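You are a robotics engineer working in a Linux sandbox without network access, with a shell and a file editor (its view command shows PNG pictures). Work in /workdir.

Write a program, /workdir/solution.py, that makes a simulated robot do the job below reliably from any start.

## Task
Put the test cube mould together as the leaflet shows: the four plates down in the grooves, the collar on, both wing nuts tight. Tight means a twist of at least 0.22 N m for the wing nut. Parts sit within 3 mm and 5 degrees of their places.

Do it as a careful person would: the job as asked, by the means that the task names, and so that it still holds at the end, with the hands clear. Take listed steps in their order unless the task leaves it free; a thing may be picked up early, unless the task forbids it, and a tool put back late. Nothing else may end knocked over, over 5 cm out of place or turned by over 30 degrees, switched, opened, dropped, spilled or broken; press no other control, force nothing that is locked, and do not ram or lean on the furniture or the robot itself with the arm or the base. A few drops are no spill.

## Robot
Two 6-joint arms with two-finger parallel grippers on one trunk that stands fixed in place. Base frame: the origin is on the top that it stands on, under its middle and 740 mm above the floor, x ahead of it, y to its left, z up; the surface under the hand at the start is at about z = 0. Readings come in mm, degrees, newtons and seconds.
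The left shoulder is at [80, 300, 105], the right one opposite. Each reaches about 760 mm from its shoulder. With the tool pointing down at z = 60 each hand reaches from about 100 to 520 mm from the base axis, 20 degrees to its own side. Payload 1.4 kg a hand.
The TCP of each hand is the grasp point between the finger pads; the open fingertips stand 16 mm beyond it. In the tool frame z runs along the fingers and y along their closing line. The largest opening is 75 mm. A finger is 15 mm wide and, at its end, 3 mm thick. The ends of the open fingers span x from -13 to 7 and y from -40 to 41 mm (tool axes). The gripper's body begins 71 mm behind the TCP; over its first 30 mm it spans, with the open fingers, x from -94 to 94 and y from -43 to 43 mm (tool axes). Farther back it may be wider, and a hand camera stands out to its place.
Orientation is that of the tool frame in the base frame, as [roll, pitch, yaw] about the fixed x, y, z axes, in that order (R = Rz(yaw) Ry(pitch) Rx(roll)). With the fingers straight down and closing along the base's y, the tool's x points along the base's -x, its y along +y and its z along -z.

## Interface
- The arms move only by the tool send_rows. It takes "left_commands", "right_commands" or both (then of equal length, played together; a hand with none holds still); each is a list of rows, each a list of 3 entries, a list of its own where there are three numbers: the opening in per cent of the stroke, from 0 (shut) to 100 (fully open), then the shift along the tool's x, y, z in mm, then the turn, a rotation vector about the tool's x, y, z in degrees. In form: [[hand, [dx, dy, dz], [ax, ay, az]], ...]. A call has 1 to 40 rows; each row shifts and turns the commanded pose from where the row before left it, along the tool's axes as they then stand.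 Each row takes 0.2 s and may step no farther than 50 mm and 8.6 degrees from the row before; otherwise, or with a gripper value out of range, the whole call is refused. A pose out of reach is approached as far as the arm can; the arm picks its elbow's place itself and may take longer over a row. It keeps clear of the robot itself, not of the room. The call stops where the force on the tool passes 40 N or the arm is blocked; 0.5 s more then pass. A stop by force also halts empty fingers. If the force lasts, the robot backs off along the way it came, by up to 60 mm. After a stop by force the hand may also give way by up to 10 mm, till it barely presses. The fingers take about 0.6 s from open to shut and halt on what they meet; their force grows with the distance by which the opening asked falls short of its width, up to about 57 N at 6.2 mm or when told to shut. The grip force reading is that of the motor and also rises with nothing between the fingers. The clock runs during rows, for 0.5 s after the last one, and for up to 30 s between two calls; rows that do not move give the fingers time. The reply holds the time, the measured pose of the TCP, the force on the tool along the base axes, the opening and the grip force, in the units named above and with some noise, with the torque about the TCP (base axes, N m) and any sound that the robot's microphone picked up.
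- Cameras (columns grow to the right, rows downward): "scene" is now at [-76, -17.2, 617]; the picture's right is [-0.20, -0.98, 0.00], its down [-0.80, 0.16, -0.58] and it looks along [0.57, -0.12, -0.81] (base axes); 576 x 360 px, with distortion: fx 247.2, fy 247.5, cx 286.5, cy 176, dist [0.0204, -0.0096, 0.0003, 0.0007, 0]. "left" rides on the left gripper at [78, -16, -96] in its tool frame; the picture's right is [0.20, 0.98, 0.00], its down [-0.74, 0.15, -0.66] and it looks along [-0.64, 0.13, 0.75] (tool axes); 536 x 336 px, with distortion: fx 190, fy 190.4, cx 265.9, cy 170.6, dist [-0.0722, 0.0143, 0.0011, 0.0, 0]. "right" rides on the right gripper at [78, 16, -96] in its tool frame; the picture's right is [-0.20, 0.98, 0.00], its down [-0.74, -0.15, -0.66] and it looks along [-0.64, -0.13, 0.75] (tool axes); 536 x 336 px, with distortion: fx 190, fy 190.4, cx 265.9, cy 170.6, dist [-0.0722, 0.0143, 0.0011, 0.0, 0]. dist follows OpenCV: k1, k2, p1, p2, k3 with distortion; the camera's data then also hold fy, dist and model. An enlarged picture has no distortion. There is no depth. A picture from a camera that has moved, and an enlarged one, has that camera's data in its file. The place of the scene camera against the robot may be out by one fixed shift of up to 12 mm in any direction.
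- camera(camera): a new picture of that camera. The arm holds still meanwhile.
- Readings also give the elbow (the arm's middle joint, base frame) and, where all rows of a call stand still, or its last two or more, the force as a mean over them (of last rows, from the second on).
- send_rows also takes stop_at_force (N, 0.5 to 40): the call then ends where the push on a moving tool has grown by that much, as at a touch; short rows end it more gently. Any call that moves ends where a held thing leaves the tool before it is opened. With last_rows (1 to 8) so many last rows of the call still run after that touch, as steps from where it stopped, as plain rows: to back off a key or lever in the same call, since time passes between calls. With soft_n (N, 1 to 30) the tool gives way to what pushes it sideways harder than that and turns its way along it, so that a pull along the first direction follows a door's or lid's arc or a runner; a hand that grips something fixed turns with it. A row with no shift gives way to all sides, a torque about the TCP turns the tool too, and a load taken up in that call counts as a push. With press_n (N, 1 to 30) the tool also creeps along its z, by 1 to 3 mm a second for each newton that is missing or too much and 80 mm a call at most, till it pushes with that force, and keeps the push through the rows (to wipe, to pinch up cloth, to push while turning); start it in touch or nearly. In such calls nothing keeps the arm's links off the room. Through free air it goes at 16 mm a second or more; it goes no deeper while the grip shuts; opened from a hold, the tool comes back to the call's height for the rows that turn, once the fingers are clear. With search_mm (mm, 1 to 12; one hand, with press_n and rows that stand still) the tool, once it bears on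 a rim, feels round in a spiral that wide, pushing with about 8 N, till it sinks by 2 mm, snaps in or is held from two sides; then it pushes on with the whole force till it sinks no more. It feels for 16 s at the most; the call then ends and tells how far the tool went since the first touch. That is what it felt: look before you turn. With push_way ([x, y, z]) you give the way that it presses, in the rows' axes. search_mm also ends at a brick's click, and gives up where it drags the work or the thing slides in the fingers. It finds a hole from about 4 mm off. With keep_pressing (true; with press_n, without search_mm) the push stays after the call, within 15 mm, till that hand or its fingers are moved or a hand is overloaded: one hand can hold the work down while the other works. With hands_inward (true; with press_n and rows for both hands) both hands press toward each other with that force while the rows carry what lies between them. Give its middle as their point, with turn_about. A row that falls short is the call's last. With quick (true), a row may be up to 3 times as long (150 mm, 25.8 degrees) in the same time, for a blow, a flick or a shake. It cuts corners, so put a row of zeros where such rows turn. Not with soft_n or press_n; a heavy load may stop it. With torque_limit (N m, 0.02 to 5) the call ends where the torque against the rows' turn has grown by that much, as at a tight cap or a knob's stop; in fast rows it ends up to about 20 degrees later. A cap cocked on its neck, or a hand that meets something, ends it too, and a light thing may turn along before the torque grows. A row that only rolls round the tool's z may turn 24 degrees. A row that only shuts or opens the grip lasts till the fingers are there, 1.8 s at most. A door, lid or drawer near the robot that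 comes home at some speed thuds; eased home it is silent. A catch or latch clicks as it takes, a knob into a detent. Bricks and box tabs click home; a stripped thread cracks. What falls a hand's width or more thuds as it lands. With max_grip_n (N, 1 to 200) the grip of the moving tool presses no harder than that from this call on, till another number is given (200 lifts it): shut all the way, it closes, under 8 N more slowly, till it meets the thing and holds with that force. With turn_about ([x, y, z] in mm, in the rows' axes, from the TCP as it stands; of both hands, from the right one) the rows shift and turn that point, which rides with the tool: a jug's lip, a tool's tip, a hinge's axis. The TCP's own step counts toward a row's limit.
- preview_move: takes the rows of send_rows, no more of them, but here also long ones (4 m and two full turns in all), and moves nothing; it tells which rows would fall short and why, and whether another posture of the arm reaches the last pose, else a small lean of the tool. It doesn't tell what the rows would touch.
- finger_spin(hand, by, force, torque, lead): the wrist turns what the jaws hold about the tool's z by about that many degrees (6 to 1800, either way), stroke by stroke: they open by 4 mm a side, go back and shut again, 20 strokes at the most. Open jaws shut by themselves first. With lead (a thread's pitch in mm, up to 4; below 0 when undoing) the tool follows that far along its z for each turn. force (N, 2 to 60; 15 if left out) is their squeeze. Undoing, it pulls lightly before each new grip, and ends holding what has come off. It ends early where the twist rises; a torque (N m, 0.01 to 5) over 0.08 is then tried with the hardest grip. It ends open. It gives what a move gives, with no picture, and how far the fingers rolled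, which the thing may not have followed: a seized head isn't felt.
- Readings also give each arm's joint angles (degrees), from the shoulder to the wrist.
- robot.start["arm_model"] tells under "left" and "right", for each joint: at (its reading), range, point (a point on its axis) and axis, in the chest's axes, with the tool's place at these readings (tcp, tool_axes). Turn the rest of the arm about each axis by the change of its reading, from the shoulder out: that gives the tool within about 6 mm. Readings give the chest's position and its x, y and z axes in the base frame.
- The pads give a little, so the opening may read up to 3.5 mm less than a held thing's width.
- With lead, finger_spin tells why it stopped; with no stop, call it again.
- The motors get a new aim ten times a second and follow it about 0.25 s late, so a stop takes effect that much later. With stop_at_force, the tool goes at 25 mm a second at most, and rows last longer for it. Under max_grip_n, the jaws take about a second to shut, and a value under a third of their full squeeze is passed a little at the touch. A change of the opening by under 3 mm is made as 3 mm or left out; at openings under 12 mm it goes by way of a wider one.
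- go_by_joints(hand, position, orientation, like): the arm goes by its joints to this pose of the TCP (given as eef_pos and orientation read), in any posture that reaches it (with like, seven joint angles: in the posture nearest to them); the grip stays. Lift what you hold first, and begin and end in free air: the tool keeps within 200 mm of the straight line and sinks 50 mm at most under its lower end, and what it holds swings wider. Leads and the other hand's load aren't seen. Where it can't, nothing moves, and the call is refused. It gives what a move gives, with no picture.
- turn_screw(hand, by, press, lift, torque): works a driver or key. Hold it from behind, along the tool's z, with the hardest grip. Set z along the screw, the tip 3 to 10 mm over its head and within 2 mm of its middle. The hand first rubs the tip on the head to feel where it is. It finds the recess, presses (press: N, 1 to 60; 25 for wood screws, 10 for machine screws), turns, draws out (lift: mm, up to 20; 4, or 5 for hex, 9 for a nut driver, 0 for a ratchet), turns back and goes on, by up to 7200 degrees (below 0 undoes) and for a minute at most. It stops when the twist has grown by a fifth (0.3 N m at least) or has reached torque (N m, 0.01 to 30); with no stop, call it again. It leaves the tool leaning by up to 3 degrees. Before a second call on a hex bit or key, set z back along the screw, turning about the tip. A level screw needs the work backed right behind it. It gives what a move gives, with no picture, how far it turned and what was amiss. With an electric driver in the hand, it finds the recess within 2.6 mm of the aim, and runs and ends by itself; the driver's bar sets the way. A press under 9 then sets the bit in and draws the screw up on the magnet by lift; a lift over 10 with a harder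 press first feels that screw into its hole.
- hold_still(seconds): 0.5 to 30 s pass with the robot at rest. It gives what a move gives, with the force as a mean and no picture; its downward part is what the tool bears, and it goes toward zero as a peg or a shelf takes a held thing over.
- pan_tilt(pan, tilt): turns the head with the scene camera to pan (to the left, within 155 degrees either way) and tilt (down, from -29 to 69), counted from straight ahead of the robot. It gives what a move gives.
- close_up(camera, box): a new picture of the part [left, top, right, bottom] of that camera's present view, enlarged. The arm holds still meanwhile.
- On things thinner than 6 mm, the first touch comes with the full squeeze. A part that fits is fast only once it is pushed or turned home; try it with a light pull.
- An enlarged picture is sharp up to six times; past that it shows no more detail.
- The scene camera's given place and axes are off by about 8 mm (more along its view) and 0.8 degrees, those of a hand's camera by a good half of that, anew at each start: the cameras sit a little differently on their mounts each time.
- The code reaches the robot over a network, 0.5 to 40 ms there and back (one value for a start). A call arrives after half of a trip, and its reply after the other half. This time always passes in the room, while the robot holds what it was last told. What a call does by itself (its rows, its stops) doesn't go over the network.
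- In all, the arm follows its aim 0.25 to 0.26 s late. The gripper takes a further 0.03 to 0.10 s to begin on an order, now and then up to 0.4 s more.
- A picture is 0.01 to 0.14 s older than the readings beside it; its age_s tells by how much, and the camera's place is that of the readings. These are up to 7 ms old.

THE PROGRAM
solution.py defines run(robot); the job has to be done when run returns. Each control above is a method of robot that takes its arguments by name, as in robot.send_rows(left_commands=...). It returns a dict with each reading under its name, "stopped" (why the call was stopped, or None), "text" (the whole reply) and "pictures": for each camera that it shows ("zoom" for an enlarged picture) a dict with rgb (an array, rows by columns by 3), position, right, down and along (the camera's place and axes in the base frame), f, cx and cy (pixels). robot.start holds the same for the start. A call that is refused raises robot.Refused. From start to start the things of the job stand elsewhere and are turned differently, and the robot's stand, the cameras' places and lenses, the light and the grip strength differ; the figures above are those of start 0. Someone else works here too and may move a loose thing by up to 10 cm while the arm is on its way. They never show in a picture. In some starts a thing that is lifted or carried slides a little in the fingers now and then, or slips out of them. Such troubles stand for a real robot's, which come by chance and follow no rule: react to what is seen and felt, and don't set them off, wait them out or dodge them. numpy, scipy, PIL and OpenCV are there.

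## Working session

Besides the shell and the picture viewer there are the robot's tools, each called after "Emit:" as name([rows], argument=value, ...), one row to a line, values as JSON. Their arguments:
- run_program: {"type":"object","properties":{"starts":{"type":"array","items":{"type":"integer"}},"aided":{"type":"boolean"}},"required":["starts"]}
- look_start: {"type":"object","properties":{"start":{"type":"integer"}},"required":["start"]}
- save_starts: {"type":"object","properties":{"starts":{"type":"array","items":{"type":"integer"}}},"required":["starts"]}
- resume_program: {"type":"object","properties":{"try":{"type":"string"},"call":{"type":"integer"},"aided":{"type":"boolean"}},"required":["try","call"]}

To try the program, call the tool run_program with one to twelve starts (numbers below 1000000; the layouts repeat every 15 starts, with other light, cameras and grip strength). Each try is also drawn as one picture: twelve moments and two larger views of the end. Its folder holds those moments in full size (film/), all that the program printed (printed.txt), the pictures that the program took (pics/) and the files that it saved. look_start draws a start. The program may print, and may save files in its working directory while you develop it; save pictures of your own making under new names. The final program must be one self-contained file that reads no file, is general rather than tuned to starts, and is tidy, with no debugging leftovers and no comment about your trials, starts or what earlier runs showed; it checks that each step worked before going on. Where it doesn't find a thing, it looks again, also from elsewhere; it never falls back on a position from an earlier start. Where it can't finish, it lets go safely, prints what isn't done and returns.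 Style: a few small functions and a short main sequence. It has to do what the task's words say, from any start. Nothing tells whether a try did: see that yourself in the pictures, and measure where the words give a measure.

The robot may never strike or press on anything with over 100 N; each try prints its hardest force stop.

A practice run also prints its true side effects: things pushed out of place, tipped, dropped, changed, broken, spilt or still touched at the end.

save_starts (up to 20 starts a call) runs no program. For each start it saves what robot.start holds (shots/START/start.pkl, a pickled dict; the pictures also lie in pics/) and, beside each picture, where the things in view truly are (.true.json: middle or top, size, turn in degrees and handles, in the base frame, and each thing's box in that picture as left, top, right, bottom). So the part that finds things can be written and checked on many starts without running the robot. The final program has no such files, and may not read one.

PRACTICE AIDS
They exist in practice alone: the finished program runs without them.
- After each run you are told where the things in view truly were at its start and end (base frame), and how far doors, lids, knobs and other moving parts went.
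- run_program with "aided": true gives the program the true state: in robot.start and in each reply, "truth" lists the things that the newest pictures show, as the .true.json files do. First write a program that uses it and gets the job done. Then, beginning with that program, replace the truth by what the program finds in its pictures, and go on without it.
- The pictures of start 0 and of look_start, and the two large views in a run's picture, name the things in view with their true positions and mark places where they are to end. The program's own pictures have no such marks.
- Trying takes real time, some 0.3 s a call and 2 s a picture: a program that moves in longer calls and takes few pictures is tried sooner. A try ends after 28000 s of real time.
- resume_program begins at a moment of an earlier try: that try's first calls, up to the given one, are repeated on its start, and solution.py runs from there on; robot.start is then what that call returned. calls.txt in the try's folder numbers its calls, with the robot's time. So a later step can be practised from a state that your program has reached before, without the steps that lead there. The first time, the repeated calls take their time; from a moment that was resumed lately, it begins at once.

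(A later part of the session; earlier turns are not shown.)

```bash
cd /workdir && cat src/p6_space* src/p7_bench*
```

```text
# ---------------------------------------------------------------- keeping clear

def box(low, high, T=np.eye(4), radius=0):
    """An obstacle: the pose that leads into its frame, its half sizes, and the radius by which it is rounded."""
    low, high = np.array(low, float), np.array(high, float)
    return np.float32(inv(T @ pose((low + high) / 2))), np.float32((high - low) / 2), radius


def boxes_of(shape, T):
    return [box(s.min((0, 1)), s.max((0, 1)), T) for s in shape.solids]


def arm_boxes(arm):
    frames = arm.frames()
    hand = boxes_of(hand_shape(round(arm.width)), frames[6]) + [box(b[:3], b[:3], frames[6], b[3]) for b in hand_balls(arm.hand, 0)[:5]]
    return hand + [box((0, 0, 0), (0, 0, 264), frames[1], 50), box((0, 0, 10), (245, 0, 60), frames[2], 45), box((0, 0, -74), (45, 0, 0), frames[3], 40)]


def leaflet_boxes(T):
    """Its sloping front, its inside, and the wall behind it."""
    return [box((-210, 0, 0), (210, 30, 305), T @ shift(y=-96) @ turn(x=-29.5), 8), box((-210, 0, 0), (210, 96, 170), T, 8),
            box((-2000, 100, -100), (2000, 900, 1500), T)]


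TRUNK_BOXES = [box((0, 0, 0), (0, 0, 25), radius=55), box((0, 0, 0), (0, 0, 640), turn(y=-10), 32),
               box((-130, -20, 590), (-60, 20, 640), radius=50)] + [box((20, y - 105, 0), (100, y + 105, 6)) for y in (-300, 300)]


def balls(points, radius):
    return np.c_[points, np.full(len(points), radius)]


ARM_BALLS = {1: balls(grid([0], [0], [90, 150, 210, 264]), 50), 2: balls(grid([40, 95, 150, 200, 245], [0], [50]), 45),
             3: balls([(0, 0, -40), (45, 0, -74)], 38)}


@lru_cache(None)
def hand_balls(hand, opening):
    """Balls (x, y, z, radius) in the tool frame that stand for the gripper and its camera."""
    parts = [balls([(85, -16 * MIRROR[hand], -105)], 31), balls([(45, 0, -130), (0, 0, -135)], 24),
             balls(grid([-44], [0], [-130, -170]), 38), balls(grid([-66, -22], [-22, 22], [-98]), 28)]
    for z, back, out, radius in ((14.5, -5, 1.5, 1.6), (7, -12, 2.4, 2.2), (-2, -20, 3.3, 2.9), (-12, -29, 4.3, 3.6),
                                 (-23, -39, 7, 5.5), (-36, -54, 10, 7.5), (-58, -94, 14, 11)):
        parts.append(balls(grid(np.linspace(back + radius, 7 - radius, 3 + (z < 0)), np.array([-1, 1]) * (opening / 2 + out), [z]), radius))
    return np.concatenate(parts)


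def held_balls(shape, hold):
    cells = np.unique(np.round(shape.points / 10), axis=0, return_index=True)[1]
    return balls(apply(hold, shape.points[cells]), 2)


def distance(points, obstacle):
    into, half, radius = obstacle
    beyond = np.abs(points @ into[:3, :3].T + into[:3, 3]) - half
    return np.sqrt(np.square(np.maximum(beyond, 0)).sum(-1)) + np.minimum(beyond.max(-1), 0) - radius


def clearance(arm, q, tool_balls, obstacles, skim=False, enough=30):
    """How far the arm, in each of the postures, keeps from the obstacles, from itself and from the bench.

    With skim, the fingers may come as near to the bench as they like.
    """
    frames = arm.frames(q)
    groups = [(frames[6], tool_balls)] + [(frames[j], b) for j, b in ARM_BALLS.items()]
    points, radii = np.float32(np.concatenate([apply(T, b[:, :3]) for T, b in groups], 1)), np.concatenate([b[:, 3] for _, b in groups])
    count = len(tool_balls)
    gaps = points[..., 2] - radii
    gaps = np.minimum(np.where(skim & (radii < 12) & (gaps > -1), enough, gaps), enough)
    pedestal = box((0, 0, 0), (0, 0, 105), shift(60, 300 * MIRROR[arm.hand]), 52)
    own = np.minimum(distance(points[:, :count], pedestal),
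                     distance(apply(inv(frames[1]), points[:, :count]), box((0, 0, 0), (0, 0, 264), radius=50)))
    gaps[:, :count] = np.minimum(gaps[:, :count], own - radii[:count])
    centres = points[:, :count].mean(1, keepdims=True)
    sizes = (norm(points[:, :count] - centres, axis=2) + radii[:count]).max(1)
    for obstacle in obstacles:
        near = distance(centres[:, 0], obstacle) < sizes + enough
        gaps[near, :count] = np.minimum(gaps[near, :count], distance(points[near, :count], obstacle) - radii[:count])
        gaps[:, count:] = np.minimum(gaps[:, count:], distance(points[:, count:], obstacle) - radii[count:])
    return gaps.min(1)


def raised(arm, T, height):
    """The posture with the tool higher up than T, leaning outward no more than it has to; None if there is none."""
    T = shift(z=height) @ T
    outward = np.arctan2(T[1, 3] - 300 * MIRROR[arm.hand], T[0, 3] - 60)
    leans = [np.r_[0, 0, 0, np.sin(outward) * a, -np.cos(outward) * a, 0] for a in range(0, 70, 3)]
    postures = arm.solve(np.array([nudge(T, lean, T[:3, 3]) for lean in leans]))
    good = np.flatnonzero(arm.slack(postures) > 1.5)
    return postures[good[0]] if len(good) else None


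def route(arm, goal, gaps, margin=28):
    """Postures that lead the arm to the goal by straight joint moves; gaps gives the clearance of postures.

    The way keeps the margin, but for its ends, from which it draws away, and for going straight up or down there.
    """
    ends, chance = np.array([arm.posture(), goal]), np.random.default_rng(0)
    lifts = [(q, end) for end in (0, 1) for height in (0, 15, 35, 60, 100, 150, 220)
             for q in [raised(arm, arm.tool(ends[end]), height) if height else ends[end]] if q is not None]
    around, columns = (np.array(column) for column in zip(*lifts))
    tips, at_ends = arm.tool(ends)[:, :3, 3], gaps(ends)
    last = list(columns).index(1)

    def free(q, rate):
        away = norm(arm.tool(q)[:, None, :3, 3] - tips, axis=2)
        return gaps(q) >= np.minimum((at_ends - 2.5 + rate * away).min(1), margin)

    for count, rate in ((0, .3), (150, .3), (150, .1), (500, .03)):
        a, b = around[chance.integers(len(around), size=(2, count))]
        extra = a + (b - a) * chance.random((count, 1)) + chance.normal(size=(count, 6)) * chance.uniform(3, 40, (count, 1))
        extra = extra[arm.slack(extra) > 1]
        nodes = np.concatenate([around, extra[free(extra, rate)] if len(extra) else extra])
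        lengths = norm((nodes[:, None] - nodes) * (7, 7, 6, 4, 3, 2), axis=2) + 40
        checked = set()
        for _ in range(400):
            total, before = dijkstra(lengths, indices=last, return_predecessors=True)
            if total[0] > 1e8:
                break
            path = [0]
            while path[-1] != last:
                path.append(before[path[-1]])
            for i, j in zip(path, path[1:]):
                upright = max(i, j) < len(around) and columns[i] == columns[j]
                if (i, j) not in checked and not free(np.linspace(nodes[i], nodes[j], int(lengths[i, j] / 8)), 0 if upright else rate).all():
                    lengths[i, j] = lengths[j, i] = 1e9
                    break
                checked.add((i, j))
            else:
                return list(nodes[path[1:]])
    raise Trouble(f'the {arm.hand} arm finds no free way')


# ---------------------------------------------------------------- the bench: looking and getting about

def lookout(swing, way=1):
    """A high posture in which the hand camera looks straight down."""
    return np.array([swing, -15, 85, 80, 90 - 33 * way, 103 * way], float)


PARKED = lookout(-35)
LOOKOUTS = [lookout(-27), lookout(35), lookout(27, -1), lookout(-85), lookout(-30, -1), lookout(80, -1), lookout(-140), lookout(-90, -1)]


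def notches(view, T, others):
    """How much more the top of a side looks notched toward its +y than toward its -y."""
    points = apply(T, [(x + dx, y, 49.8) for x in GROOVES for y in (3, -3) for dx in (-7, 0, 7)])
    pixels = view.project(points)
    shows = (view.frames(pixels) & unhidden(points, view.T[:3, 3], view.own + others)).reshape(4, 6).all(1)
    tones = view.sample(view.tone, pixels[None]).reshape(4, 2, 3, 3)
    contrast = norm(tones[:, :, 1] - tones[:, :, ::2].mean(2), axis=2)
    return (contrast[:, 0] - contrast[:, 1]).clip(-.4, .4)[shows].sum()


def same_way(T, before):
    """The pose of a thing whose ends look alike, turned round if that is more as it was before."""
    return T if T[:2, 0] @ before[:2, 0] > 0 else T @ HALF_TURN


class Bench:
    """The arms, the things whose places are known, and those that are still to be found."""

    def __init__(self, robot):
        self.arms = [Arm(robot, hand) for hand in MIRROR]
        self.things, self.lost = [], [Thing(kind) for kind in KINDS for _ in range(kind.count)]
        self.mould, self.estimate, self.wood = self.lost[0], Estimate(), {}
        self.chance, self.ground = np.random.default_rng(0), None
        self.built = [('metal', POSTS, np.eye(4))]  # the colour, shape and seat of all that stands on the base
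        for arm in self.arms:
            self.estimate.reset(arm, np.diag(arm.UNCERTAINTY**2))

    def all(self, kind):
        return [thing for thing in self.things if thing.kind is kind]

    def other(self, arm):
        return self.arms[arm is self.arms[0]]

    def add(self, thing, spread, against=None):
        self.drop(thing)
        self.things.append(thing)
        self.estimate.reset(thing, spread, against)

    def drop(self, thing):
        self.things, self.lost = ([t for t in group if t is not thing] for group in (self.things, self.lost))

    def lose(self, thing):
        self.drop(thing)
        self.lost.append(thing)
        thing.place = None

    def build_in(self, thing, seat):
        """Counts a part as belonging to the mould from now on."""
        self.drop(thing)
        self.built.append((thing.kind.colour, thing.shape, seat))
        self.mould.shape = joined([(self.mould.shape, np.eye(4)), (thing.shape, seat)])

    def obstacles(self, *without):
        things = [thing for thing in self.things if thing not in without]
        return TRUNK_BOXES + [b for t in things for b in (leaflet_boxes(t.T) if t.kind is LEAFLET else boxes_of(t.shape, t.T))]

    def gaps(self, arm):
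        """A function that gives the clearance of the arm and of what it holds, for postures."""
        obstacles = self.obstacles() + arm_boxes(self.other(arm))
        tool_balls = hand_balls(arm.hand, round(arm.width))
        if arm.held:
            tool_balls = np.r_[tool_balls, held_balls(arm.held.shape, arm.hold)]
        if arm.held and arm.held.kind is NUT:  # it is not carried over the open mould
            shaft = box((-82, -25, 0), (82, 25, 2000), self.mould.T)
            return lambda q: np.minimum(clearance(arm, q, tool_balls, obstacles), distance(apply(arm.tool(q), [TOUCH])[:, 0], shaft))
        return lambda q: clearance(arm, q, tool_balls, obstacles)

    def travel(self, arm, goal):
        arm.swing(route(arm, goal, self.gaps(arm)))

    def park(self, arm):
        if np.abs(arm.posture() - PARKED).max() > 12:
            self.travel(arm, PARKED)

    def view(self, arm, points=None, margin=0):
        self.estimate.fade(arm)
        return arm.view(arm.shapes() + self.other(arm).shapes() + [(TRUNK, np.eye(4))], points, margin)

    def coloured(self, *colours):
        """The (shape, pose) pairs of the known things and of the mould's parts that have one of these colours."""
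        parts = [(t.kind.colour, t.shape, t.T) for t in self.things] + [(c, shape, self.mould.T @ seat) for c, shape, seat in self.built]
        return [(shape, T) for colour, shape, T in parts if colour in colours]

    def cover(self, arm, but):
        """What may hide a thing, other than the robot."""
        held = [(arm.held.shape, arm.tool() @ arm.hold)] if arm.held and arm.held is not but else []
        return held + [(thing.shape, thing.T) for thing in self.things if thing is not but]

    def match(self, arm, thing, view, hints=(), least=.3):
        """The fit of a thing in the view; None if it is not there."""
        guesses = [thing.T] + [nudge(thing.T, np.array([0, 0, 0, 0, 0, 180]), thing.middle)] * (not thing.sure)
        fit = best_fit(view, thing.shape, self.cover(arm, thing), guesses, self.estimate.expect(arm, thing)[1], hints)
        return fit if fit.score > least and fit.surprise < 45 else None

    def learn(self, arm, thing, view, fit):
        thing.T, thing.sure = fit.guess, True
        self.estimate.absorb(arm, thing, fit)
        if thing.kind is SIDE:
            thing.evidence += notches(view, fit.T, self.cover(arm, thing))
            if thing.evidence < 0:
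                thing.T, thing.evidence = thing.T @ HALF_TURN, -thing.evidence

    def look(self, arm, thing, hint=None, least=.3):
        """Measures a thing in a close-up. Tells whether it is there."""
        margin = 8 + 3 * np.sqrt(np.diag(self.estimate.expect(arm, thing)[1])[:3].max())
        view = self.view(arm, apply(thing.T if hint is None else hint, thing.shape.points), min(margin, 25))
        fit = self.match(arm, thing, view, [] if hint is None else [hint], least)
        if fit:
            self.learn(arm, thing, view, fit)
        return bool(fit)

    def check(self, arm, thing):
        """Measures a thing anew, and gives up the move if it is not as it was."""
        before = thing.T
        if not self.look(arm, thing):
            self.estimate.reset(thing, thing.resting(6, 4 + 6 * thing.kind.wobble), thing)
            self.estimate.loosen(arm)
            if not self.look(arm, thing, least=.5):
                self.lose(thing)
                raise Trouble(f'the {thing.kind.name} is not where it was')
        if norm(rotvec(inv(before) @ thing.T)) > 90:
            raise Trouble(f'the {thing.kind.name} stands the other way round')

    @staticmethod
    def in_sight(view, shape, T, others=()):
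        """The share of a shape's edges that lie in the picture and that neither the robot nor the others hide."""
        facing = shape.visible(apply(inv(T), view.T[:3, 3]))
        return len(seen_edges(view, shape, T, list(others))) / max(len(facing), 1)

    def colours(self, arm, view):
        tone = wood_tone(view)
        self.wood[arm] = self.wood.get(arm, (5, .5, .1)) if tone is None else tone
        return colours(view, self.wood[arm])

    def candidates(self, arm, view, kind, centre, reach):
        """The poses in which the colours of the view suggest a thing of this kind, the likeliest first."""
        found = kind.pattern.spot(view, self.colours(arm, view)[kind.pattern.colour], centre, reach)
        return [T for _, T in sorted(found, key=lambda f: -f[0]) if self.in_sight(view, kind.shape, T) > .35]

    def is_taken(self, arm, kind, T):
        """Whether a thing at this pose would be one that is known already, or out of all reach."""
        at = apply(T, kind.shape.middle)
        for thing in self.things:
            leeway = 2 * np.sqrt(np.diag(self.estimate.expect(arm, thing)[1])[:2].max())
            if thing.kind is kind and norm(at - thing.middle) < 25 + leeway:
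                return True
            if min(distance(at, b) for b in boxes_of(RACK_BODY if thing.kind is RACK else thing.shape, thing.T)) < 3:
                return True
        return norm((at[0] - 60, abs(at[1]) - 300)) > (900 if kind is LEAFLET else 700)

    def examine(self, arm, thing, T):
        """Takes a close look whether a lost thing is at about this pose, and if so counts it among the known ones."""
        before, thing.sure, thing.evidence = thing.T, thing is self.mould, 0
        thing.T = same_way(T, before) if thing.sure else T
        self.estimate.reset(thing, thing.resting(12, 4 + 3 * thing.kind.wobble))
        view = self.view(arm, apply(T, thing.shape.corners), 25)
        fit = self.match(arm, thing, view, least=.72 if thing.kind is LEAFLET else .5)
        if not fit or self.is_taken(arm, thing.kind, fit.T) or self.in_sight(view, thing.shape, fit.T, self.cover(arm, thing)) < .35:
            thing.T = before
            return
        self.add(thing, thing.resting(60, 30))
        self.learn(arm, thing, view, fit)

    def scan(self, arm):
        """Looks from where the arm stands at the big things that are known, then for those that are lost."""
        view = self.view(arm)
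        for thing in self.all(BASE) + self.all(COLLAR):
            if self.in_sight(view, thing.shape, thing.T) > .5:
                for T in self.candidates(arm, view, thing.kind, thing.middle, 100)[:1]:
                    self.look(arm, thing, same_way(T, thing.T), .5)
        for kind in (BASE, COLLAR, RACK, SIDE, NUT, LEAFLET):
            if any(thing.kind is kind for thing in self.lost):
                spots = [T for T in self.candidates(arm, view, kind, view.T[:3, 3], 620) if not self.is_taken(arm, kind, T)]
                for T in spots[:4]:
                    wanted = [thing for thing in self.lost if thing.kind is kind]
                    if wanted and not self.is_taken(arm, kind, T):
                        self.examine(arm, wanted[0], T)

    def survey(self):
        """Gets the arms ready and scans from one lookout after the other till all the things are found."""
        for arm in self.arms:
            arm.swing([np.r_[arm.posture()[0], PARKED[1:4], arm.posture()[4:]], LOOKOUTS[0]])
            if not any(arm.find_fingers() for _ in range(3)):
                raise Trouble(f'the {arm.hand} camera does not make out its fingers')
            arm.grip(0)
        for count, (arm, q) in enumerate((arm, q + turned * np.eye(6)[0]) for turned in (0, 20) for q in LOOKOUTS for arm in self.arms):
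            if (self.lost or count < 4) and self.visit(arm, q):
                self.scan(arm)
        self.lost = [thing for thing in self.lost if thing.kind is not LEAFLET]
        if self.lost:
            raise Trouble('not found: ' + ', '.join(thing.kind.name for thing in self.lost))
        rack, = self.all(RACK)
        rack.shape = RACK_BODY
        for plate in (Thing(PLATE, rack.T @ slot) for slot in RACK_SLOTS):
            self.add(plate, plate.resting(3, 2))
        self.ground = Delaunay([(60, -300), (60, 300)] + [thing.middle[:2] for thing in self.things])

    def is_open(self, arm, postures):
        return clearance(arm, postures, hand_balls(arm.hand, 0), self.obstacles(), enough=60) > 40

    def visit(self, arm, q):
        """Takes the arm to a lookout, unless that is too near to something."""
        if not self.is_open(arm, q[None])[0]:
            return False
        self.park(self.other(arm))
        self.travel(arm, q)
        return True


# ---------------------------------------------------------------- finding a part that has fallen or been moved

def face(bench, points, away, before):
    """Takes an arm to where its camera has a good view of the points, from another side than before. Gives the arm, or None."""
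    centre, options = points.mean(0), []
    for arm in bench.arms:
        postures = bench.chance.uniform(LOW + 7, HIGH - 7, (40000, 6))
        postures[:, 0] = np.degrees(np.arctan2(300 - centre[1] * MIRROR[arm.hand], centre[0] - 60)) + postures[:, 0] / 3
        eyes = arm.eye(q=postures)
        X, ways = apply(inv(eyes), [centre])[:, 0], unit(eyes[:, :3, 3] - centre)
        good = (np.abs(X - X[:, 2:] * (0, -.4, 0) - (0, 0, away)) < away * np.array((.6, .2, .3))).all(1) & (ways[:, 2] > .7)
        good = np.flatnonzero(good & (arm.slack(postures) > 3))[:200]
        for k in good[bench.is_open(arm, postures[good])] if len(good) else ():
            shows = unhidden(points, eyes[k, :3, 3], bench.cover(arm, None) + [(hand_shape(round(arm.width)), arm.tool(postures[k]))]).mean()
            fresh = min([.5] + [norm(ways[k] - way) for way in before])
            effort = norm(postures[k] - arm.posture()) / 600 + bool(arm.held)
            options.append((2 * shows + 3 * fresh + ways[k, 2] * (1 if before else 3) - effort, arm, postures[k], ways[k]))
    if options:
        _, arm, q, way = max(options, key=lambda option: option[0])
        before.append(way)
        bench.visit(arm, q)
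        return arm


def anchored_view(bench, arm, points=None):
    """A view whose pose has just been put right by a look at the mould, if that is in sight."""
    view = bench.view(arm)
    if bench.in_sight(view, bench.mould.shape, bench.mould.T) > .6:
        bench.estimate.loosen(arm)
        bench.look(arm, bench.mould, least=.45)
    return bench.view(arm, points)


def likeness(bench, arm, view, kind):
    """How much each pixel looks like a lost part of this kind, from -1 to 1, and where a known thing would look so too."""
    like = 2 * bench.colours(arm, view)[kind.colour] - 1
    taken, dark = view.blind | view.cover(bench.coloured(kind.colour, 'paper'), 3), view.cover([(BASE.shape, bench.mould.T)], 2)
    if kind.colour == 'metal' and (dark & ~taken).any():
        brighter = view.tone[..., 0] - np.percentile(view.tone[dark & ~taken, 0], 35)
        like = np.where(dark, np.minimum(like, (4 * brighter - 1.2).clip(-.3, 1)), like)
    return np.float32(like), taken


def traces(bench, arm, kind):
    """For each patch in the arm's view that could be a lost part: the points at different heights that it may show."""
    view = anchored_view(bench, arm)
    like, taken = likeness(bench, arm, view, kind)
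    mask = cv2.morphologyEx(np.uint8((like > 0) & ~taken), cv2.MORPH_CLOSE, np.ones((3, 3)))
    count, _, stats, centres = cv2.connectedComponentsWithStats(mask)
    rays = [view.beneath(centre, np.array((12, 5, 12, 25, 45, 65, 88))) for centre in centres[1:]]
    return [ray for ray, area in zip(rays, stats[1:, 4]) if 1.5 < area * (norm(ray[0] - view.T[:3, 3]) / view.f)**2 / kind.length < 150]


def inspect(bench, thing, centres):
    """Looks from three sides whether a lost part lies at one of the centres, and if so counts it among the known things."""
    radius, testimonies, before, mould = .55 * thing.kind.length + 10, [], [], bench.mould
    for _ in range(3):
        arm = face(bench, centres[0] + level(arc(0, 0, radius / 2), 0), 190 + radius, before)
        if not arm:
            return
        view = anchored_view(bench, arm, (centres[:, None] + level(arc(0, 0, radius + 10), 0)).reshape(-1, 3))
        testimonies.append((Testimony(view, *likeness(bench, arm, view, thing.kind), bench.cover(arm, thing)), inv(mould.T) @ view.T))
    for testimony, against in testimonies:
        testimony.view.T = mould.T @ against
    merit, fit = Inquest([testimony for testimony, _ in testimonies], thing.shape, bench.cover(arm, thing), centres).verdict()
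    if merit > .3:
        thing.T, thing.sure, thing.evidence = fit.T, True, 0
        bench.add(thing, spread_of((1.5, 1.5, 1, 1, 1, 2)) * (1 + thing.kind.wobble) / fit.score, mould)


def hunt(bench, thing):
    """Looks for a lost thing, first around where it was and then from the nearest lookouts."""
    place, before, tried = thing.middle * (1, 1, 0), [], []
    lookouts = sorted(((arm, q + bench.chance.uniform(-6, 6) * np.eye(6)[0]) for arm in bench.arms for q in LOOKOUTS),
                      key=lambda stop: norm(apply(stop[0].eye(q=stop[1]), (0, -60, 450))[:2] - place[:2]))
    for k in range(9):
        arm = face(bench, place + level(arc(0, 0, 60), 20), 300, before) if k < 3 else bench.visit(*lookouts[k - 3]) and lookouts[k - 3][0]
        if arm and thing is bench.mould:
            bench.scan(arm)
        elif arm:
            found = [centres for centres in traces(bench, arm, thing.kind) if norm(centres[0] - place) < 170 + 40 * k]
            found = [centres for centres in found if sum(norm(centres[0] - at) < 25 for at in tried) <= k // 3]
            for centres in sorted(found, key=lambda centres: norm(centres[0] - place))[:2]:
                if thing in bench.lost:
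                    tried.append(centres[0])
                    inspect(bench, thing, centres)
        if thing not in bench.lost:
            return
    raise Trouble(f'the {thing.kind.name} is not found')
```

```bash
cd /workdir && sed -n 1,250p src/p8_handling*
```

```text
# ---------------------------------------------------------------- taking, setting down, handing over, dragging

HOVER = 14  # the room that a hand or a part keeps before it goes down


def posture_costs(arm, tools, opening, obstacles, lift):
    """How awkward it is to have the tool at each of these poses, and lift higher; infinite where it cannot be."""
    low, high = arm.solve(tools), arm.solve(drawn_back(tools, lift))
    slack = np.minimum(arm.slack(low), arm.slack(high))
    costs, good = np.full(len(tools), np.inf), (slack > .5) & (np.abs(tools[:, 2, 1]) < .88)
    if good.any():
        gaps = clearance(arm, np.r_[low[good], high[good]], hand_balls(arm.hand, opening), obstacles, True, 15).reshape(2, -1).min(0)
        costs[good] = np.where(gaps > 0, np.maximum(7 - slack[good], 0)**2 / 8 + np.maximum(9 - gaps, 0)**2 / 14, np.inf)
    return costs


def hold_costs(bench, thing, where, lift=None):
    """The cost of holding the thing at each of these poses, for each arm and grasp."""
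    obstacles, lift = bench.obstacles(thing), thing.kind.depth + HOVER if lift is None else lift
    return np.array([g.cost / 2 + posture_costs(arm, where @ g.T, g.opening, obstacles, lift) for arm, g in product(bench.arms, thing.kind.grasps)])


def spots(bench, thing, turns, count=400):
    """Poses on the bench, clear of all else and well within its top: the thing is tilted as in one of the turns, and faces anywhere."""
    places = bench.chance.uniform(bench.ground.min_bound, bench.ground.max_bound, (20 * count, 2))
    places = level(places[bench.ground.find_simplex(places) >= 0], 0)
    found = poses(places, facing_anywhere(bench.chance, len(places)) * Rotation.from_matrix(bench.chance.choice(turns, len(places))[:, :3, :3]))
    found[:, 2, 3] = np.maximum(-thing.shape.lowest(found), 0)
    points = np.float32(apply(found, thing.shape.sample(60)))
    for obstacle in bench.obstacles(thing) + [box((x, y, 0), (x, y, 105), radius=150) for x, y in ((60, -300), (0, 0), (60, 300))]:
        free = distance(points, obstacle).min(1) > 25
        found, points = found[free], points[free]
    return found[:count]


def settled(thing, T):
    """The pose in which a thing comes to rest on the bench when it is let go at T."""
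    T = levelled(T, T[:3, 3])
    T[2, 3] = max(T[2, 3] - thing.shape.lowest(T), 0)
    return T


def reach(bench, arm, T):
    q = arm.solve(T)
    if arm.slack(q) < -.5:
        raise Trouble(f'the {arm.hand} arm cannot reach that far')
    bench.travel(arm, q)


def take_bearings(bench, arm, thing):
    """Measures a thing anew; where the mould hides much of it, the mould instead."""
    mould, eye = bench.mould, arm.eye()[:3, 3]
    edges = apply(thing.T, thing.shape.points[thing.shape.visible(apply(inv(thing.T), eye))])
    bench.check(arm, thing if thing is mould or unhidden(edges, eye, [(mould.shape, mould.T)]).mean() > .65 else mould)


def approach(bench, arm, thing, hover, ahead, higher):
    """Brings the tool over a thing; hover gives the tool's pose from the thing's.

    On the way it looks from higher up and farther ahead, where the camera sees the near end of a long part.
    """
    T = hover(thing.level)
    views = [raised(arm, pose(share * ahead * unit(T[:3, 0] * (1, 1, 0))) @ T, higher) for share in (1, .6, 0)]
    gaps = bench.gaps(arm)
    for q in [q for q in views if q is not None and gaps(q[None])[0] > 12][:1]:
        bench.travel(arm, q)
        take_bearings(bench, arm, thing)
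    reach(bench, arm, hover(thing.level))
    take_bearings(bench, arm, thing)


def back_off(arm, opening, by):
    arm.grip(opening)
    arm.withdraw(drawn_back(arm.tool(), by))


def take_hold(arm, grasp, T, depth, floor=-99):
    """Goes down and shuts the fingers on a part at T, on its floor if that is near. Tells whether they have it as they should."""
    goal = T @ grasp.T
    spare = hand_shape(grasp.opening).lowest(goal) - floor
    arm.settle(drawn_back(goal, depth + 4), 1.2, 3)
    caught = arm.line(goal, stop_at_force=22) and norm(arm.miss(goal)[:3]) < 4
    if caught:
        arm.settle(goal, 1, 2)
        if spare < 6:
            arm.line(shift(z=-spare - 2) @ goal, 1)
        arm.grip(0)
        caught = not arm.stopped and -5 < arm.width - grasp.width < 1.5
    if not caught:
        back_off(arm, grasp.opening, depth + HOVER)
    return caught


def take(bench, arm, thing, grasp):
    kind = thing.kind
    thing.tries[bench.arms.index(arm), kind.grasps.index(grasp)] += 1
    arm.grip(grasp.opening)
    approach(bench, arm, thing, lambda T: drawn_back(T @ grasp.T, kind.depth + HOVER), max(kind.length / 2 - 60, 0), 50)
    if not take_hold(arm, grasp, thing.level, kind.depth, thing.shape.lowest(thing.T)):
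        bench.lose(thing)
        raise Trouble(f'the {kind.name} was not caught')
    bench.drop(thing)
    off = difference(inv(arm.tool()) @ thing.level, inv(grasp.T), TOUCH)
    arm.held, arm.grasp, arm.hold = thing, grasp, nudge(inv(grasp.T), off * (1, 0, 1, 0, 1, 0), TOUCH)


def pick(bench, arm, thing, grasp):
    bench.park(bench.other(arm))
    take(bench, arm, thing, grasp)
    arm.withdraw(drawn_back(arm.tool(), thing.kind.depth + HOVER))
    look_at_held(bench, arm, roll=norm(rotvec(inv(thing.T) @ thing.level)) * (thing.kind is NUT))


def look_at_held(bench, arm, margin=12, roll=0):
    """Measures how the part sits in the fingers, where it may have stayed, slid down or been knocked. Gives the view."""
    kind, loose = arm.held.kind, 1 + arm.held.kind.wobble
    view = bench.view(arm, apply(arm.tool() @ arm.hold, kind.shape.points), margin)
    tool = arm.tool()
    still = spread_of((.5, .3, .5, .3 * loose, .6 * loose, .4 * loose), tool) + spread_of((0, 0, 0, 0, 0, roll), tool @ arm.hold)
    slid = still + spread_of((.8, 0, .8, 0, 2 * loose, 0), tool) + spread_along((drawn_back(tool, 5) - tool)[:3, 3])
    knocked = still + spread_of((4, .4, 4, .4 * loose, 5 * loose, .6 * loose), tool)
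    fits = [best_fit(view, kind.shape, bench.cover(arm, arm.held), [tool @ arm.hold], spread) for spread in (still, slid, knocked)]
    fit = fits[np.argmax([fit.score - doubt(fit.surprise) - odds * loose for fit, odds in zip(fits, (0, .035, .1))])]
    if fit.score < .3:
        raise Trouble(f'the {kind.name} does not show in the fingers')
    arm.hold = inv(tool) @ fit.T
    return view


def release(bench, arm, T, against=None):
    """Lets go of the part, which should then rest at T, lifts the hand off it and looks at it."""
    thing, arm.held = arm.held, None
    thing.T = T
    bench.add(thing, thing.resting(1.5, 1 + thing.kind.wobble), against)
    back_off(arm, arm.grasp.opening, thing.kind.depth + HOVER)
    if T[2, 2] > .9:
        bench.check(arm, thing)
    else:
        bench.lose(thing)


def set_down(bench, arm, T):
    reach(bench, arm, shift(z=arm.held.kind.depth + HOVER) @ T @ inv(arm.hold))
    look_at_held(bench, arm)
    arm.settle(shift(z=5) @ T @ inv(arm.hold), 1, 3)
    arm.line(shift(z=-2) @ T @ inv(arm.hold), 2)
    release(bench, arm, settled(arm.held, T))


def put_away(bench, arm):
    """Sets the held part down at the nearest handy spot, in any way in which it will rest."""
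    thing = arm.held
    rests = spots(bench, thing, np.r_[thing.kind.rests, [levelled(thing.T, thing.middle)]], 1500)
    costs = posture_costs(arm, rests @ inv(arm.hold), arm.grasp.opening, bench.obstacles(), thing.kind.depth + HOVER)
    if np.isinf(costs).all():
        raise Trouble(f'no place found to set the {thing.kind.name} down')
    set_down(bench, arm, rests[(costs + norm(rests[:, :2, 3] - arm.tool()[:2, 3], axis=1) / 100).argmin()])


def hand_over(bench, giver, T, grasp):
    """Holds the part out at T, for the other hand to take with this grasp."""
    thing, taker = giver.held, bench.other(giver)
    bench.park(taker)
    reach(bench, giver, T @ inv(giver.hold))
    look_at_held(bench, giver)
    thing.T = giver.tool() @ giver.hold
    bench.add(thing, spread_of((2, 2, 2, 1, 1, 1)))
    try:
        take(bench, taker, thing, grasp)
    finally:
        bench.drop(thing)
        giver.hold = inv(giver.tool()) @ thing.T
    giver.held = None
    giver.grip(giver.grasp.opening)
    giver.withdraw(giver.tool() @ shift(z=-50))
    look_at_held(bench, taker)


def drags(bench, thing, count=4000):
    """Ways to slide a part by pressing shut fingers on its top: poses of the tool, and shifts in which the part meets nothing."""
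    chance, corners, obstacles = bench.chance, thing.shape.corners, bench.obstacles(thing)
    tops = apply(thing.T, chance.uniform(corners.min(0), corners.max(0), (10 * count, 3)))
    for offset in [(0, 0, 1), (0, 0, -1)] + list(level(arc(0, 0, 2.5, 0, 270, 4), -2.5)):
        tops = tops[thing.shape.contains(apply(inv(thing.T), tops + offset)) == (offset[2] < 0)]
    if not len(tops):
        raise Trouble(f'no way found to move the {thing.kind.name}')
    tilts = Rotation.from_euler('y', chance.uniform(190, 225, (count, 1)), degrees=True)
    tools = poses(0, facing_anywhere(chance, count) * tilts * facing_anywhere(chance, count))
    tips = apply(tools, hand_shape(0).corners)
    tools[:, :3, 3] = chance.choice(tops[tops[:, 2] > tops[:, 2].max() - 4], count) - tips[np.arange(count), tips[..., 2].argmin(1)]
    moves = poses(facing_anywhere(chance, count).apply((1, 0, 0)) * chance.uniform(25, 160, (count, 1)), Rotation.identity(count))
    points = apply(thing.T, thing.shape.sample(40))
    swept = np.float32(points + np.linspace(0, 1, 12)[:, None, None, None] * moves[:, None, :3, 3])
    free = bench.ground.find_simplex(thing.middle[:2] + moves[:, :2, 3]) >= 0
    for obstacle in obstacles:
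        gap = distance(points, obstacle).min()
        if gap < 170:
            free[free] = distance(swept[:, free], obstacle).min((0, 2)) > min(gap - 1, 8)
    return tools[free], moves[free]


def drag(bench, thing, onward):
    """Slides a part that cannot be taken where it lies to where it can; onward is the cost of going on from each hold."""
    (tools, moves), obstacles = drags(bench, thing), bench.obstacles(thing)
    costs = np.array([sum(posture_costs(arm, T, 0, obstacles, 25) for T in (tools, moves @ tools)) for arm in bench.arms])
    good = np.argsort(costs.min(0))[:200]
    costs = costs[:, good] + (hold_costs(bench, thing, moves[good] @ thing.level) + onward[:, None]).min(0) + norm(moves[good, :3, 3], axis=1) / 60
    if np.isinf(costs).all():
        bench.lose(thing)
        raise Trouble(f'no way found to move the {thing.kind.name}')
    hand, k = np.unravel_index(costs.argmin(), costs.shape)
    arm, press, move = bench.arms[hand], inv(thing.level) @ tools[good[k]], moves[good[k]]
    bench.park(bench.other(arm))
    arm.grip(0)
    approach(bench, arm, thing, lambda T: shift(z=25) @ T @ press, 0, 50)
    arm.settle(shift(z=6) @ thing.level @ press, 1, 3)
    for T in (shift(z=-depth) @ thing.level @ press for depth in (2, 4, 6, 8)):
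        if not arm.line(T, 1) or arm.miss(T)[2] < -3.5:
            break
    thing.T = move @ thing.T
    bench.lose(thing)
    arm.line(move @ T, 4)
    arm.withdraw(shift(z=40) @ arm.tool())


def recover(bench):
    """Puts things right after a move that went wrong: opens a hand that has lost its part, and finds what is lost."""
    for arm in bench.arms:
        if arm.slipped:
            arm.slipped.T = arm.tool() @ arm.hold
            bench.lose(arm.slipped)
            arm.slipped = None
            arm.grip(arm.grasp.opening)
            arm.swing([q for q in [raised(arm, arm.tool(), 70)] if q is not None] or [arm.posture()])
    for thing in sorted(bench.lost, key=lambda thing: thing is not bench.mould):
        hunt(bench, thing)


# ---------------------------------------------------------------- putting a part in its place

SWAY = 1.8  # how far a part is swayed to find its way in


class Fitting:
    """How the parts of one kind go onto the mould.

    Each seat takes a part in so many ways round, and the part first meets the mould entry mm above its seat.
    """

    def __init__(self, kind, seats, ways, entry):
```

```bash
cd /workdir && sed -n 251,480p src/p8_handling*; cat src/p9_task*
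```

```text
        self.kind, self.seats, self.entry = kind, seats, entry
        self.ways = [turn(z=360 * k / ways) for k in range(ways)]

    def astray(self, x, y, end, z=0):
        """The pose against its seat of a part that is shifted, and turned so far that its ends move by end."""
        return shift(x, y, z) @ turn(z=np.degrees(2 * end / self.kind.length))


def held_against(arm, seat):
    return inv(seat) @ arm.tool() @ arm.hold


def sight(bench, arm, place):
    """Measures the held part and the mould in one picture. Gives the pose in which the place shows there."""
    mould, view = bench.mould, look_at_held(bench, arm, 30)
    spread = bench.estimate.expect(arm, mould)[1] + spread_of((1, 1, 1, .2, .2, .3))
    fit = best_fit(view, mould.shape, bench.cover(arm, mould), [mould.T], spread)
    if fit.score < .3:
        bench.check(arm, mould)
        return mould.T @ place
    return fit.T @ place


def correct_depth(arm, seat, height):
    """A picture hardly tells how far off a small part is. Corrects that by the height at which it bears on the mould."""
    now = held_against(arm, seat)
    ray, leeway = unit(now[:3, 3] - (inv(seat) @ arm.eye())[:3, 3]), 100 / arm.held.kind.length
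    along = (height - now[2, 3]) * ray[2] * leeway**2 / ((ray[2] * leeway)**2 + .6**2)
    if abs(along) < 3 * leeway:
        arm.hold = inv(arm.tool()) @ seat @ pose(along * ray) @ now


def corner_first(arm, fitting, seat):
    """Feeds a plate into its grooves: one corner goes down between the sides and outward into a groove, then the other end follows."""
    # row, pitch, how far out and how deep that corner is, sway along the sides, sway about the upright
    keys = np.array([(0, 9, 21.5, -4, 0, 0), (4, 9, 21.5, 4, 0, 0), (8, 9, 25.5, 4, 2.5, 0), (35, 9, 30, 4, 2.5, 0), (40, 6, 30, 4, 0, 3),
                     (54, 0, 29.5, 4, 0, 4), (72, 0, 27, 4.5, 0, 3), (77, 0, 27, 7.5, 0, 0)])
    rows = np.arange(78)
    steps = np.transpose([np.interp(rows, keys[:, 0], key) for key in keys.T[1:]] + [np.sin(rows * np.pi / 4.5)])
    ways = [[shift(end * out, sway * wave, fitting.entry - deep) @ turn(z=yaw * wave) @ turn(y=end * pitch) @ shift(x=-27 * end)
             for pitch, out, deep, sway, yaw, wave in steps] for end in (-1, 1)]
    postures = max(arm.solve(seat @ ways @ inv(arm.hold)), key=lambda q: arm.slack(q).min())
    arm.settle(arm.tool(postures[0]), .8, 2)
    arm.follow(postures)


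def work_down(arm, fitting, seat, until):
    """Sways the held part and lowers it, a few mm at a time, till it is that low or sinks no more. Tells whether it is that low."""
    now, before = held_against(arm, seat)[2, 3], np.inf
    while until < now < before - 1:
        ways = [fitting.astray(SWAY * np.sin(6 * a) * np.cos(1.2 * a), SWAY * np.sin(6 * a) * np.sin(1.2 * a), SWAY / 2 * np.sin(4 * a), now - .6 * a)
                for a in np.linspace(0, 2 * np.pi, 37)[1:]]
        arm.follow(arm.solve(seat @ ways @ inv(arm.hold)))
        before, now = now, held_against(arm, seat)[2, 3]
    return now <= until


def push_home(arm, fitting, seat):
    """Takes a part that has found its way in all the way down. Tells whether it got there."""
    now = held_against(arm, seat)
    seat = seat @ shift(*now[:2, 3]) @ turn(z=rotvec(now)[2])
    arm.line(seat @ shift(z=-2) @ inv(arm.hold), 3, stop_at_force=25)
    return work_down(arm, fitting, seat, 2)


def insert(bench, arm, fitting, place):
    """Lowers the held part into its place on the mould, aiming a little elsewhere after each miss, and lets go."""
    mould, up = bench.mould, shift(z=fitting.entry + 7)
    bench.park(bench.other(arm))
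    approach(bench, arm, mould, lambda T: T @ place @ shift(z=fitting.entry + HOVER) @ inv(arm.hold), 70, 25)
    look_at_held(bench, arm)
    for misses in range(9):
        arm.settle(mould.T @ place @ up @ inv(arm.hold), 1.2, 3)
        seat = sight(bench, arm, place) @ fitting.astray(*bench.chance.normal(size=3) * min(misses / 5, 1.2) * (1, 1, .5))
        if fitting.kind is PLATE:
            corner_first(arm, fitting, seat)
        else:
            arm.settle(seat @ shift(z=fitting.entry + 3.5) @ inv(arm.hold), .8, 2)
        home = work_down(arm, fitting, seat, fitting.entry - 6) and fitting.entry and push_home(arm, fitting, seat)
        if not home:
            seen = sight(bench, arm, place)
            correct_depth(arm, seen, fitting.entry)
            home = norm(held_against(arm, seen)[:3, 3] * (1, 1, .6)) < 1.5
        if home:
            return release(bench, arm, mould.T @ place, mould)
        arm.withdraw(shift(z=fitting.entry + 8 - held_against(arm, seat)[2, 3]) @ arm.tool())
        if misses % 3 == 2:
            bench.check(arm, mould)
    raise Trouble(f'the {fitting.kind.name} does not go in')


# ---------------------------------------------------------------- planning the moves

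RELAY, HANDOVER, DRAG = 8, 12, 45  # what these moves cost


@lru_cache(None)
def meetings(kind):
    """For each hold of arm and grasp on a part, the holds of the other arm that leave it room."""
    left, right = ([(apply(g.T, b[:, :3]), b[:, 3]) for g in kind.grasps for b in [hand_balls(hand, g.opening)]] for hand in MIRROR)
    apart = np.array([[(cdist(a, b) - ra[:, None] - rb).min() > 6 for b, rb in right] for a, ra in left])
    return np.block([[apart & False, apart], [apart.T, apart & False]])


def relay_poses(bench, thing):
    """Poses in which the part could be let go on the bench, and poses in which it could be held out to the other hand."""
    tilts = np.c_[bench.chance.normal(0, 25, 99), bench.chance.uniform(-65, 65, 99)]
    airs = spots(bench, thing, poses(0, Rotation.from_euler('yx', tilts, degrees=True)), 3000)
    airs[:, 2, 3] += bench.chance.uniform(50, 130, len(airs))
    between = norm(np.abs(airs[:, :2, 3]) - (60, -300), axis=1) < 560
    return spots(bench, thing, thing.kind.rests), airs[between][:400 * (thing.kind in (SIDE, PLATE))]


def plan(bench, thing, fitting, places, relays):
    """The next move on a part's best way to one of the places: the cost of that way, the move, and its arguments.

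    With relays, the way may lead over the bench or through the other hand.
    """
    holds, goals = list(product(bench.arms, thing.kind.grasps)), bench.mould.level @ places
    rests, airs = relay_poses(bench, thing) if relays else (goals[:0], goals[:0])
    targets, a, b = np.r_[goals, rests, airs], len(goals), len(goals) + len(rests)
    lifts = HOVER + np.where(np.arange(len(targets)) < a, fitting.entry, thing.kind.depth)
    put = hold_costs(bench, thing, targets, lifts)
    again = hold_costs(bench, thing, np.reshape([settled(thing, T) for T in rests], rests.shape)) + RELAY + 8 * (1 - rests[:, 2, 2])
    after = np.full(put.shape, np.inf)
    after[[grasp.seats for _, grasp in holds], :a] = 0
    for _ in range(1 + 3 * relays):
        onward = (put + after).min(1)
        taking = put[:, b:] + onward[:, None] + HANDOVER
        after[:, a:b] = (again + onward[:, None]).min(0)
        if len(airs):
            after[:, b:] = [taking[others].min(0, initial=np.inf) for others in meetings(thing.kind)]
    for arm in bench.arms:
        if arm.held is thing:
            k = np.argmin([np.abs(grasp.T - inv(arm.hold))[:3].sum(0) @ (20, 20, 20, 1) + 999 * (other is not arm) for other, grasp in holds])
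            costs = posture_costs(arm, targets @ inv(arm.hold), arm.grasp.opening, bench.obstacles(), lifts) + after[k]
            j = costs.argmin()
            if costs[j] == np.inf:
                return np.inf, put_away, arm
            if j < b:
                return (costs[j], insert, arm, fitting, places[j]) if j < a else (costs[j], set_down, arm, targets[j])
            return costs[j], hand_over, arm, targets[j], holds[np.where(meetings(thing.kind)[k], taking[:, j - b], np.inf).argmin()][1]
    costs = hold_costs(bench, thing, thing.level[None])[:, 0] + 3 * thing.tries.ravel() + onward
    arm, grasp = holds[costs.argmin()]
    return (costs.min(), pick, arm, thing, grasp) if costs.min() < DRAG else (DRAG, drag, thing, onward)


# ---------------------------------------------------------------- turning a nut

PITCH = 1.25
NUT_START = STUD_TOP - 1.5  # where a nut rests on the end of its stud
TIGHT = .45  # N m
NUT_LIFT = 24
TURNING_LEANS = (0, -13, 13, -26, -39, -50)
TURNING_GRASPS = grasps(HUB, TURNING_LEANS, 16, 18) + grasps(WING_TIPS, TURNING_LEANS, NUT_SPAN, 18, 1.5)


def screwed(T, angles):
    return np.array([T @ shift(z=-PITCH * angle / 360) @ turn(z=-angle) for angle in angles])


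def free_turn(arm, T, grasp, obstacles):
    """How far the arm can screw a nut down from T with this grasp."""
    angles = np.arange(0, 226, 7.5)
    tools = screwed(T, angles) @ grasp.T
    good = posture_costs(arm, tools, grasp.opening, obstacles, NUT_LIFT) < 8
    good &= arm.slack(arm.solve(tools)) > 3.5
    return angles[np.logical_and.accumulate(good)].max(initial=0)


def screw(arm, T, angle, step, limit):
    """Screws the gripped nut down from T. Tells how far it turned, and whether the twist ended that."""
    start = arm.tool()
    angles = np.linspace(0, angle, int(angle / step) + 2)[1:]
    free = arm.follow(arm.solve(screwed(T, angles) @ inv(T) @ start), torque_limit=limit)
    return (-rotvec(inv(T) @ arm.tool() @ inv(start) @ T)[2] + 45) % 360 - 45, not free


def on_stud(mould, nut, z):
    """The pose of a nut against the mould: turned as it was seen, but straight on its stud, at height z."""
    seen = inv(mould.T) @ nut.T
    return shift(np.sign(seen[0, 3]) * STUD_X, 0, z) @ turn(z=np.degrees(np.arctan2(seen[1, 0], seen[0, 0])))


def look_at_nut(bench, arm, nut):
    """Checks that a nut is on its stud, and about as far down as its turns tell."""
    mould = bench.mould
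    bench.check(arm, mould)
    nut.T = mould.T @ nut.place
    bench.estimate.reset(nut, spread_of((.4, .4, 1.5, 1, 1, 15)), mould)
    bench.check(arm, nut)
    off = (inv(mould.T @ nut.place) @ nut.T)[:3, 3]
    if norm(off[:2]) > 4:
        nut.place = None
        raise Trouble('the nut is off its stud')
    nut.place = on_stud(mould, nut, min(nut.place[2, 3] + off[2] * (abs(off[2]) > 2.5), NUT_START))


def stroke(bench, nut, most, step):
    """Takes hold of a nut on its stud and turns it as far as one grip goes. Tells how far, and whether the twist ended that."""
    obstacles, T = bench.obstacles(nut), bench.mould.T @ nut.place
    options = [(min(free_turn(arm, T, grasp, obstacles), most), arm, grasp) for arm in bench.arms for grasp in TURNING_GRASPS]
    angle, arm, grasp = max(options, key=lambda o: o[0] * (1 - .15 * o[2].cost) * (1 - norm(o[1].tool()[:2, 3] - T[:2, 3]) / 2000))
    if not angle:
        raise Trouble('the nut is out of reach')
    bench.park(bench.other(arm))
    arm.grip(grasp.opening)
    reach(bench, arm, shift(z=NUT_LIFT) @ T @ grasp.T)
    look_at_nut(bench, arm, nut)
    T = bench.mould.T @ nut.place
    angle = min(free_turn(arm, T, grasp, obstacles), most)
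    if not angle:
        return 0, False
    if not take_hold(arm, grasp, T, NUT_LIFT - 6):
        raise Trouble('the nut was not caught')
    try:
        turned, stuck = screw(arm, T, angle, step, TIGHT)
        nut.place = screwed(nut.place, [turned])[0]
        if arm.width < grasp.width - 6:
            raise Trouble('the fingers slid off the nut')
    finally:
        back_off(arm, grasp.opening, NUT_LIFT)
    return turned, stuck


# ---------------------------------------------------------------- the job

FITTINGS = (Fitting(SIDE, [shift(0, -PIN_Y, FLOOR), shift(0, PIN_Y, FLOOR) @ HALF_TURN], 1, PIN_TOP - FLOOR),
            Fitting(PLATE, [shift(x, 0, FLOOR) @ turn(z=90) for x in GROOVES], 2, WALL_TOP - FLOOR),
            Fitting(COLLAR, [shift(z=WALL_TOP)], 2, STUD_TOP - COLLAR_TOP + 7),
            Fitting(NUT, [shift(x, 0, NUT_START) for x in (-STUD_X, STUD_X)], 24, 0))


def next_move(bench, fitting, seats):
    """Pairs the loose parts with the seats, and plans for the part that has been begun on, or else for the handiest."""
    held = [arm.held for arm in bench.arms if arm.held]
    loose = held + [thing for thing in bench.all(fitting.kind) if thing.place is None]
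    places = [[seat @ way for way in fitting.ways] for seat in seats]
    direct = [[plan(bench, thing, fitting, ways, False) for ways in places] for thing in loose]
    costs = np.minimum([[way[0] for way in row] for row in direct], 2 * RELAY)
    i, j = min(zip(*linear_sum_assignment(costs)), key=lambda pair: (pair[0] >= len(held), not loose[pair[0]].tries.any(), costs[pair]))
    return direct[i][j] if costs[i, j] < RELAY + 2 else plan(bench, loose[i], fitting, places[j], True)


def sits_in(bench, thing, fitting, seat):
    """Whether a part was last seen in this seat; for a nut, whether it is on that stud."""
    seen = inv(bench.mould.T @ seat) @ thing.T
    if fitting.kind is NUT:
        return norm(seen[:2, 3]) < 4 and abs(seen[2, 3] + 3) < 8 and seen[2, 2] > .95
    return norm(seen[:3, 3]) < 2.5 and min(norm(rotvec(seen @ way)) for way in fitting.ways) < 3


def run_down(bench, nut):
    """Turns a nut on toward the collar, but not onto it: one nut alone would lever it up. Tells whether it is there."""
    if nut.place is None:
        nut.place = on_stud(bench.mould, nut, NUT_START)
    left = (nut.place[2, 3] - COLLAR_TOP - .2) / PITCH * 360
    turned, stuck = stroke(bench, nut, left, 7.5) if left > 30 else (0, False)
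    if stuck and left > 1000:
        raise Trouble('the nut jams')
    return stuck or turned > left - 30


def fill(bench, fitting, seats):
    """Makes the next move with the parts of one kind, and strikes off the seat of a part that is home. Tells whether all are."""
    for thing in bench.all(fitting.kind):
        if thing.place is not None:
            thing.T = bench.mould.T @ thing.place
        for k in [k for k, seat in enumerate(seats) if sits_in(bench, thing, fitting, seat)]:
            if fitting.kind is not NUT:
                bench.build_in(thing, seats.pop(k))
            elif run_down(bench, thing):
                del seats[k]
            return not seats
    _, move, *arguments = next_move(bench, fitting, seats)
    move(bench, *arguments)
    return False


def tighten(bench):
    """Gives one of the nuts a part of a turn, taking them in turns. Tells whether both have twice refused to go further."""
    nuts = bench.all(NUT)
    for nut in nuts:
        if nut.place is None:
            nut.place = on_stud(bench.mould, nut, COLLAR_TOP)
    nut = min(nuts, key=lambda nut: (nut.stalls, -nut.place[2, 3]))
    nut.stalls = nut.stalls + 1 if stroke(bench, nut, 60, 2)[1] else 0
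    return all(nut.stalls > 1 for nut in nuts)


def persist(bench, step, *arguments):
    """Repeats a step till it tells that its work is done, and takes the work up again after what goes wrong."""
    failures = 0
    for _ in range(150):
        try:
            recover(bench)
            if step(bench, *arguments):
                return
        except Trouble as trouble:
            print('Once more:', trouble)
            failures += 1
            if failures > 10:
                break
    raise Trouble('too much has gone wrong')


def clear_hands(bench):
    try:
        bench.lost.clear()
        for arm in bench.arms:
            if arm.held:
                put_away(bench, arm)
        for arm in bench.arms:
            bench.park(arm)
    except Trouble as trouble:
        print('The hands may not be clear:', trouble)


def run(robot):
    bench = Bench(robot)
    empty = {fitting: list(fitting.seats) for fitting in FITTINGS}
    try:
        bench.survey()
        for fitting, seats in empty.items():
            persist(bench, fill, fitting, seats)
        persist(bench, tighten)
        print('The mould is together and both nuts are tight.')
    except (Trouble, robot.Refused) as trouble:
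        undone = [f'{len(seats)} x {fitting.kind.name}' for fitting, seats in empty.items() if seats]
        print(f'Giving up: {trouble}. Not done:', ', '.join(undone + ['tightening the nuts']))
    clear_hands(bench)
```

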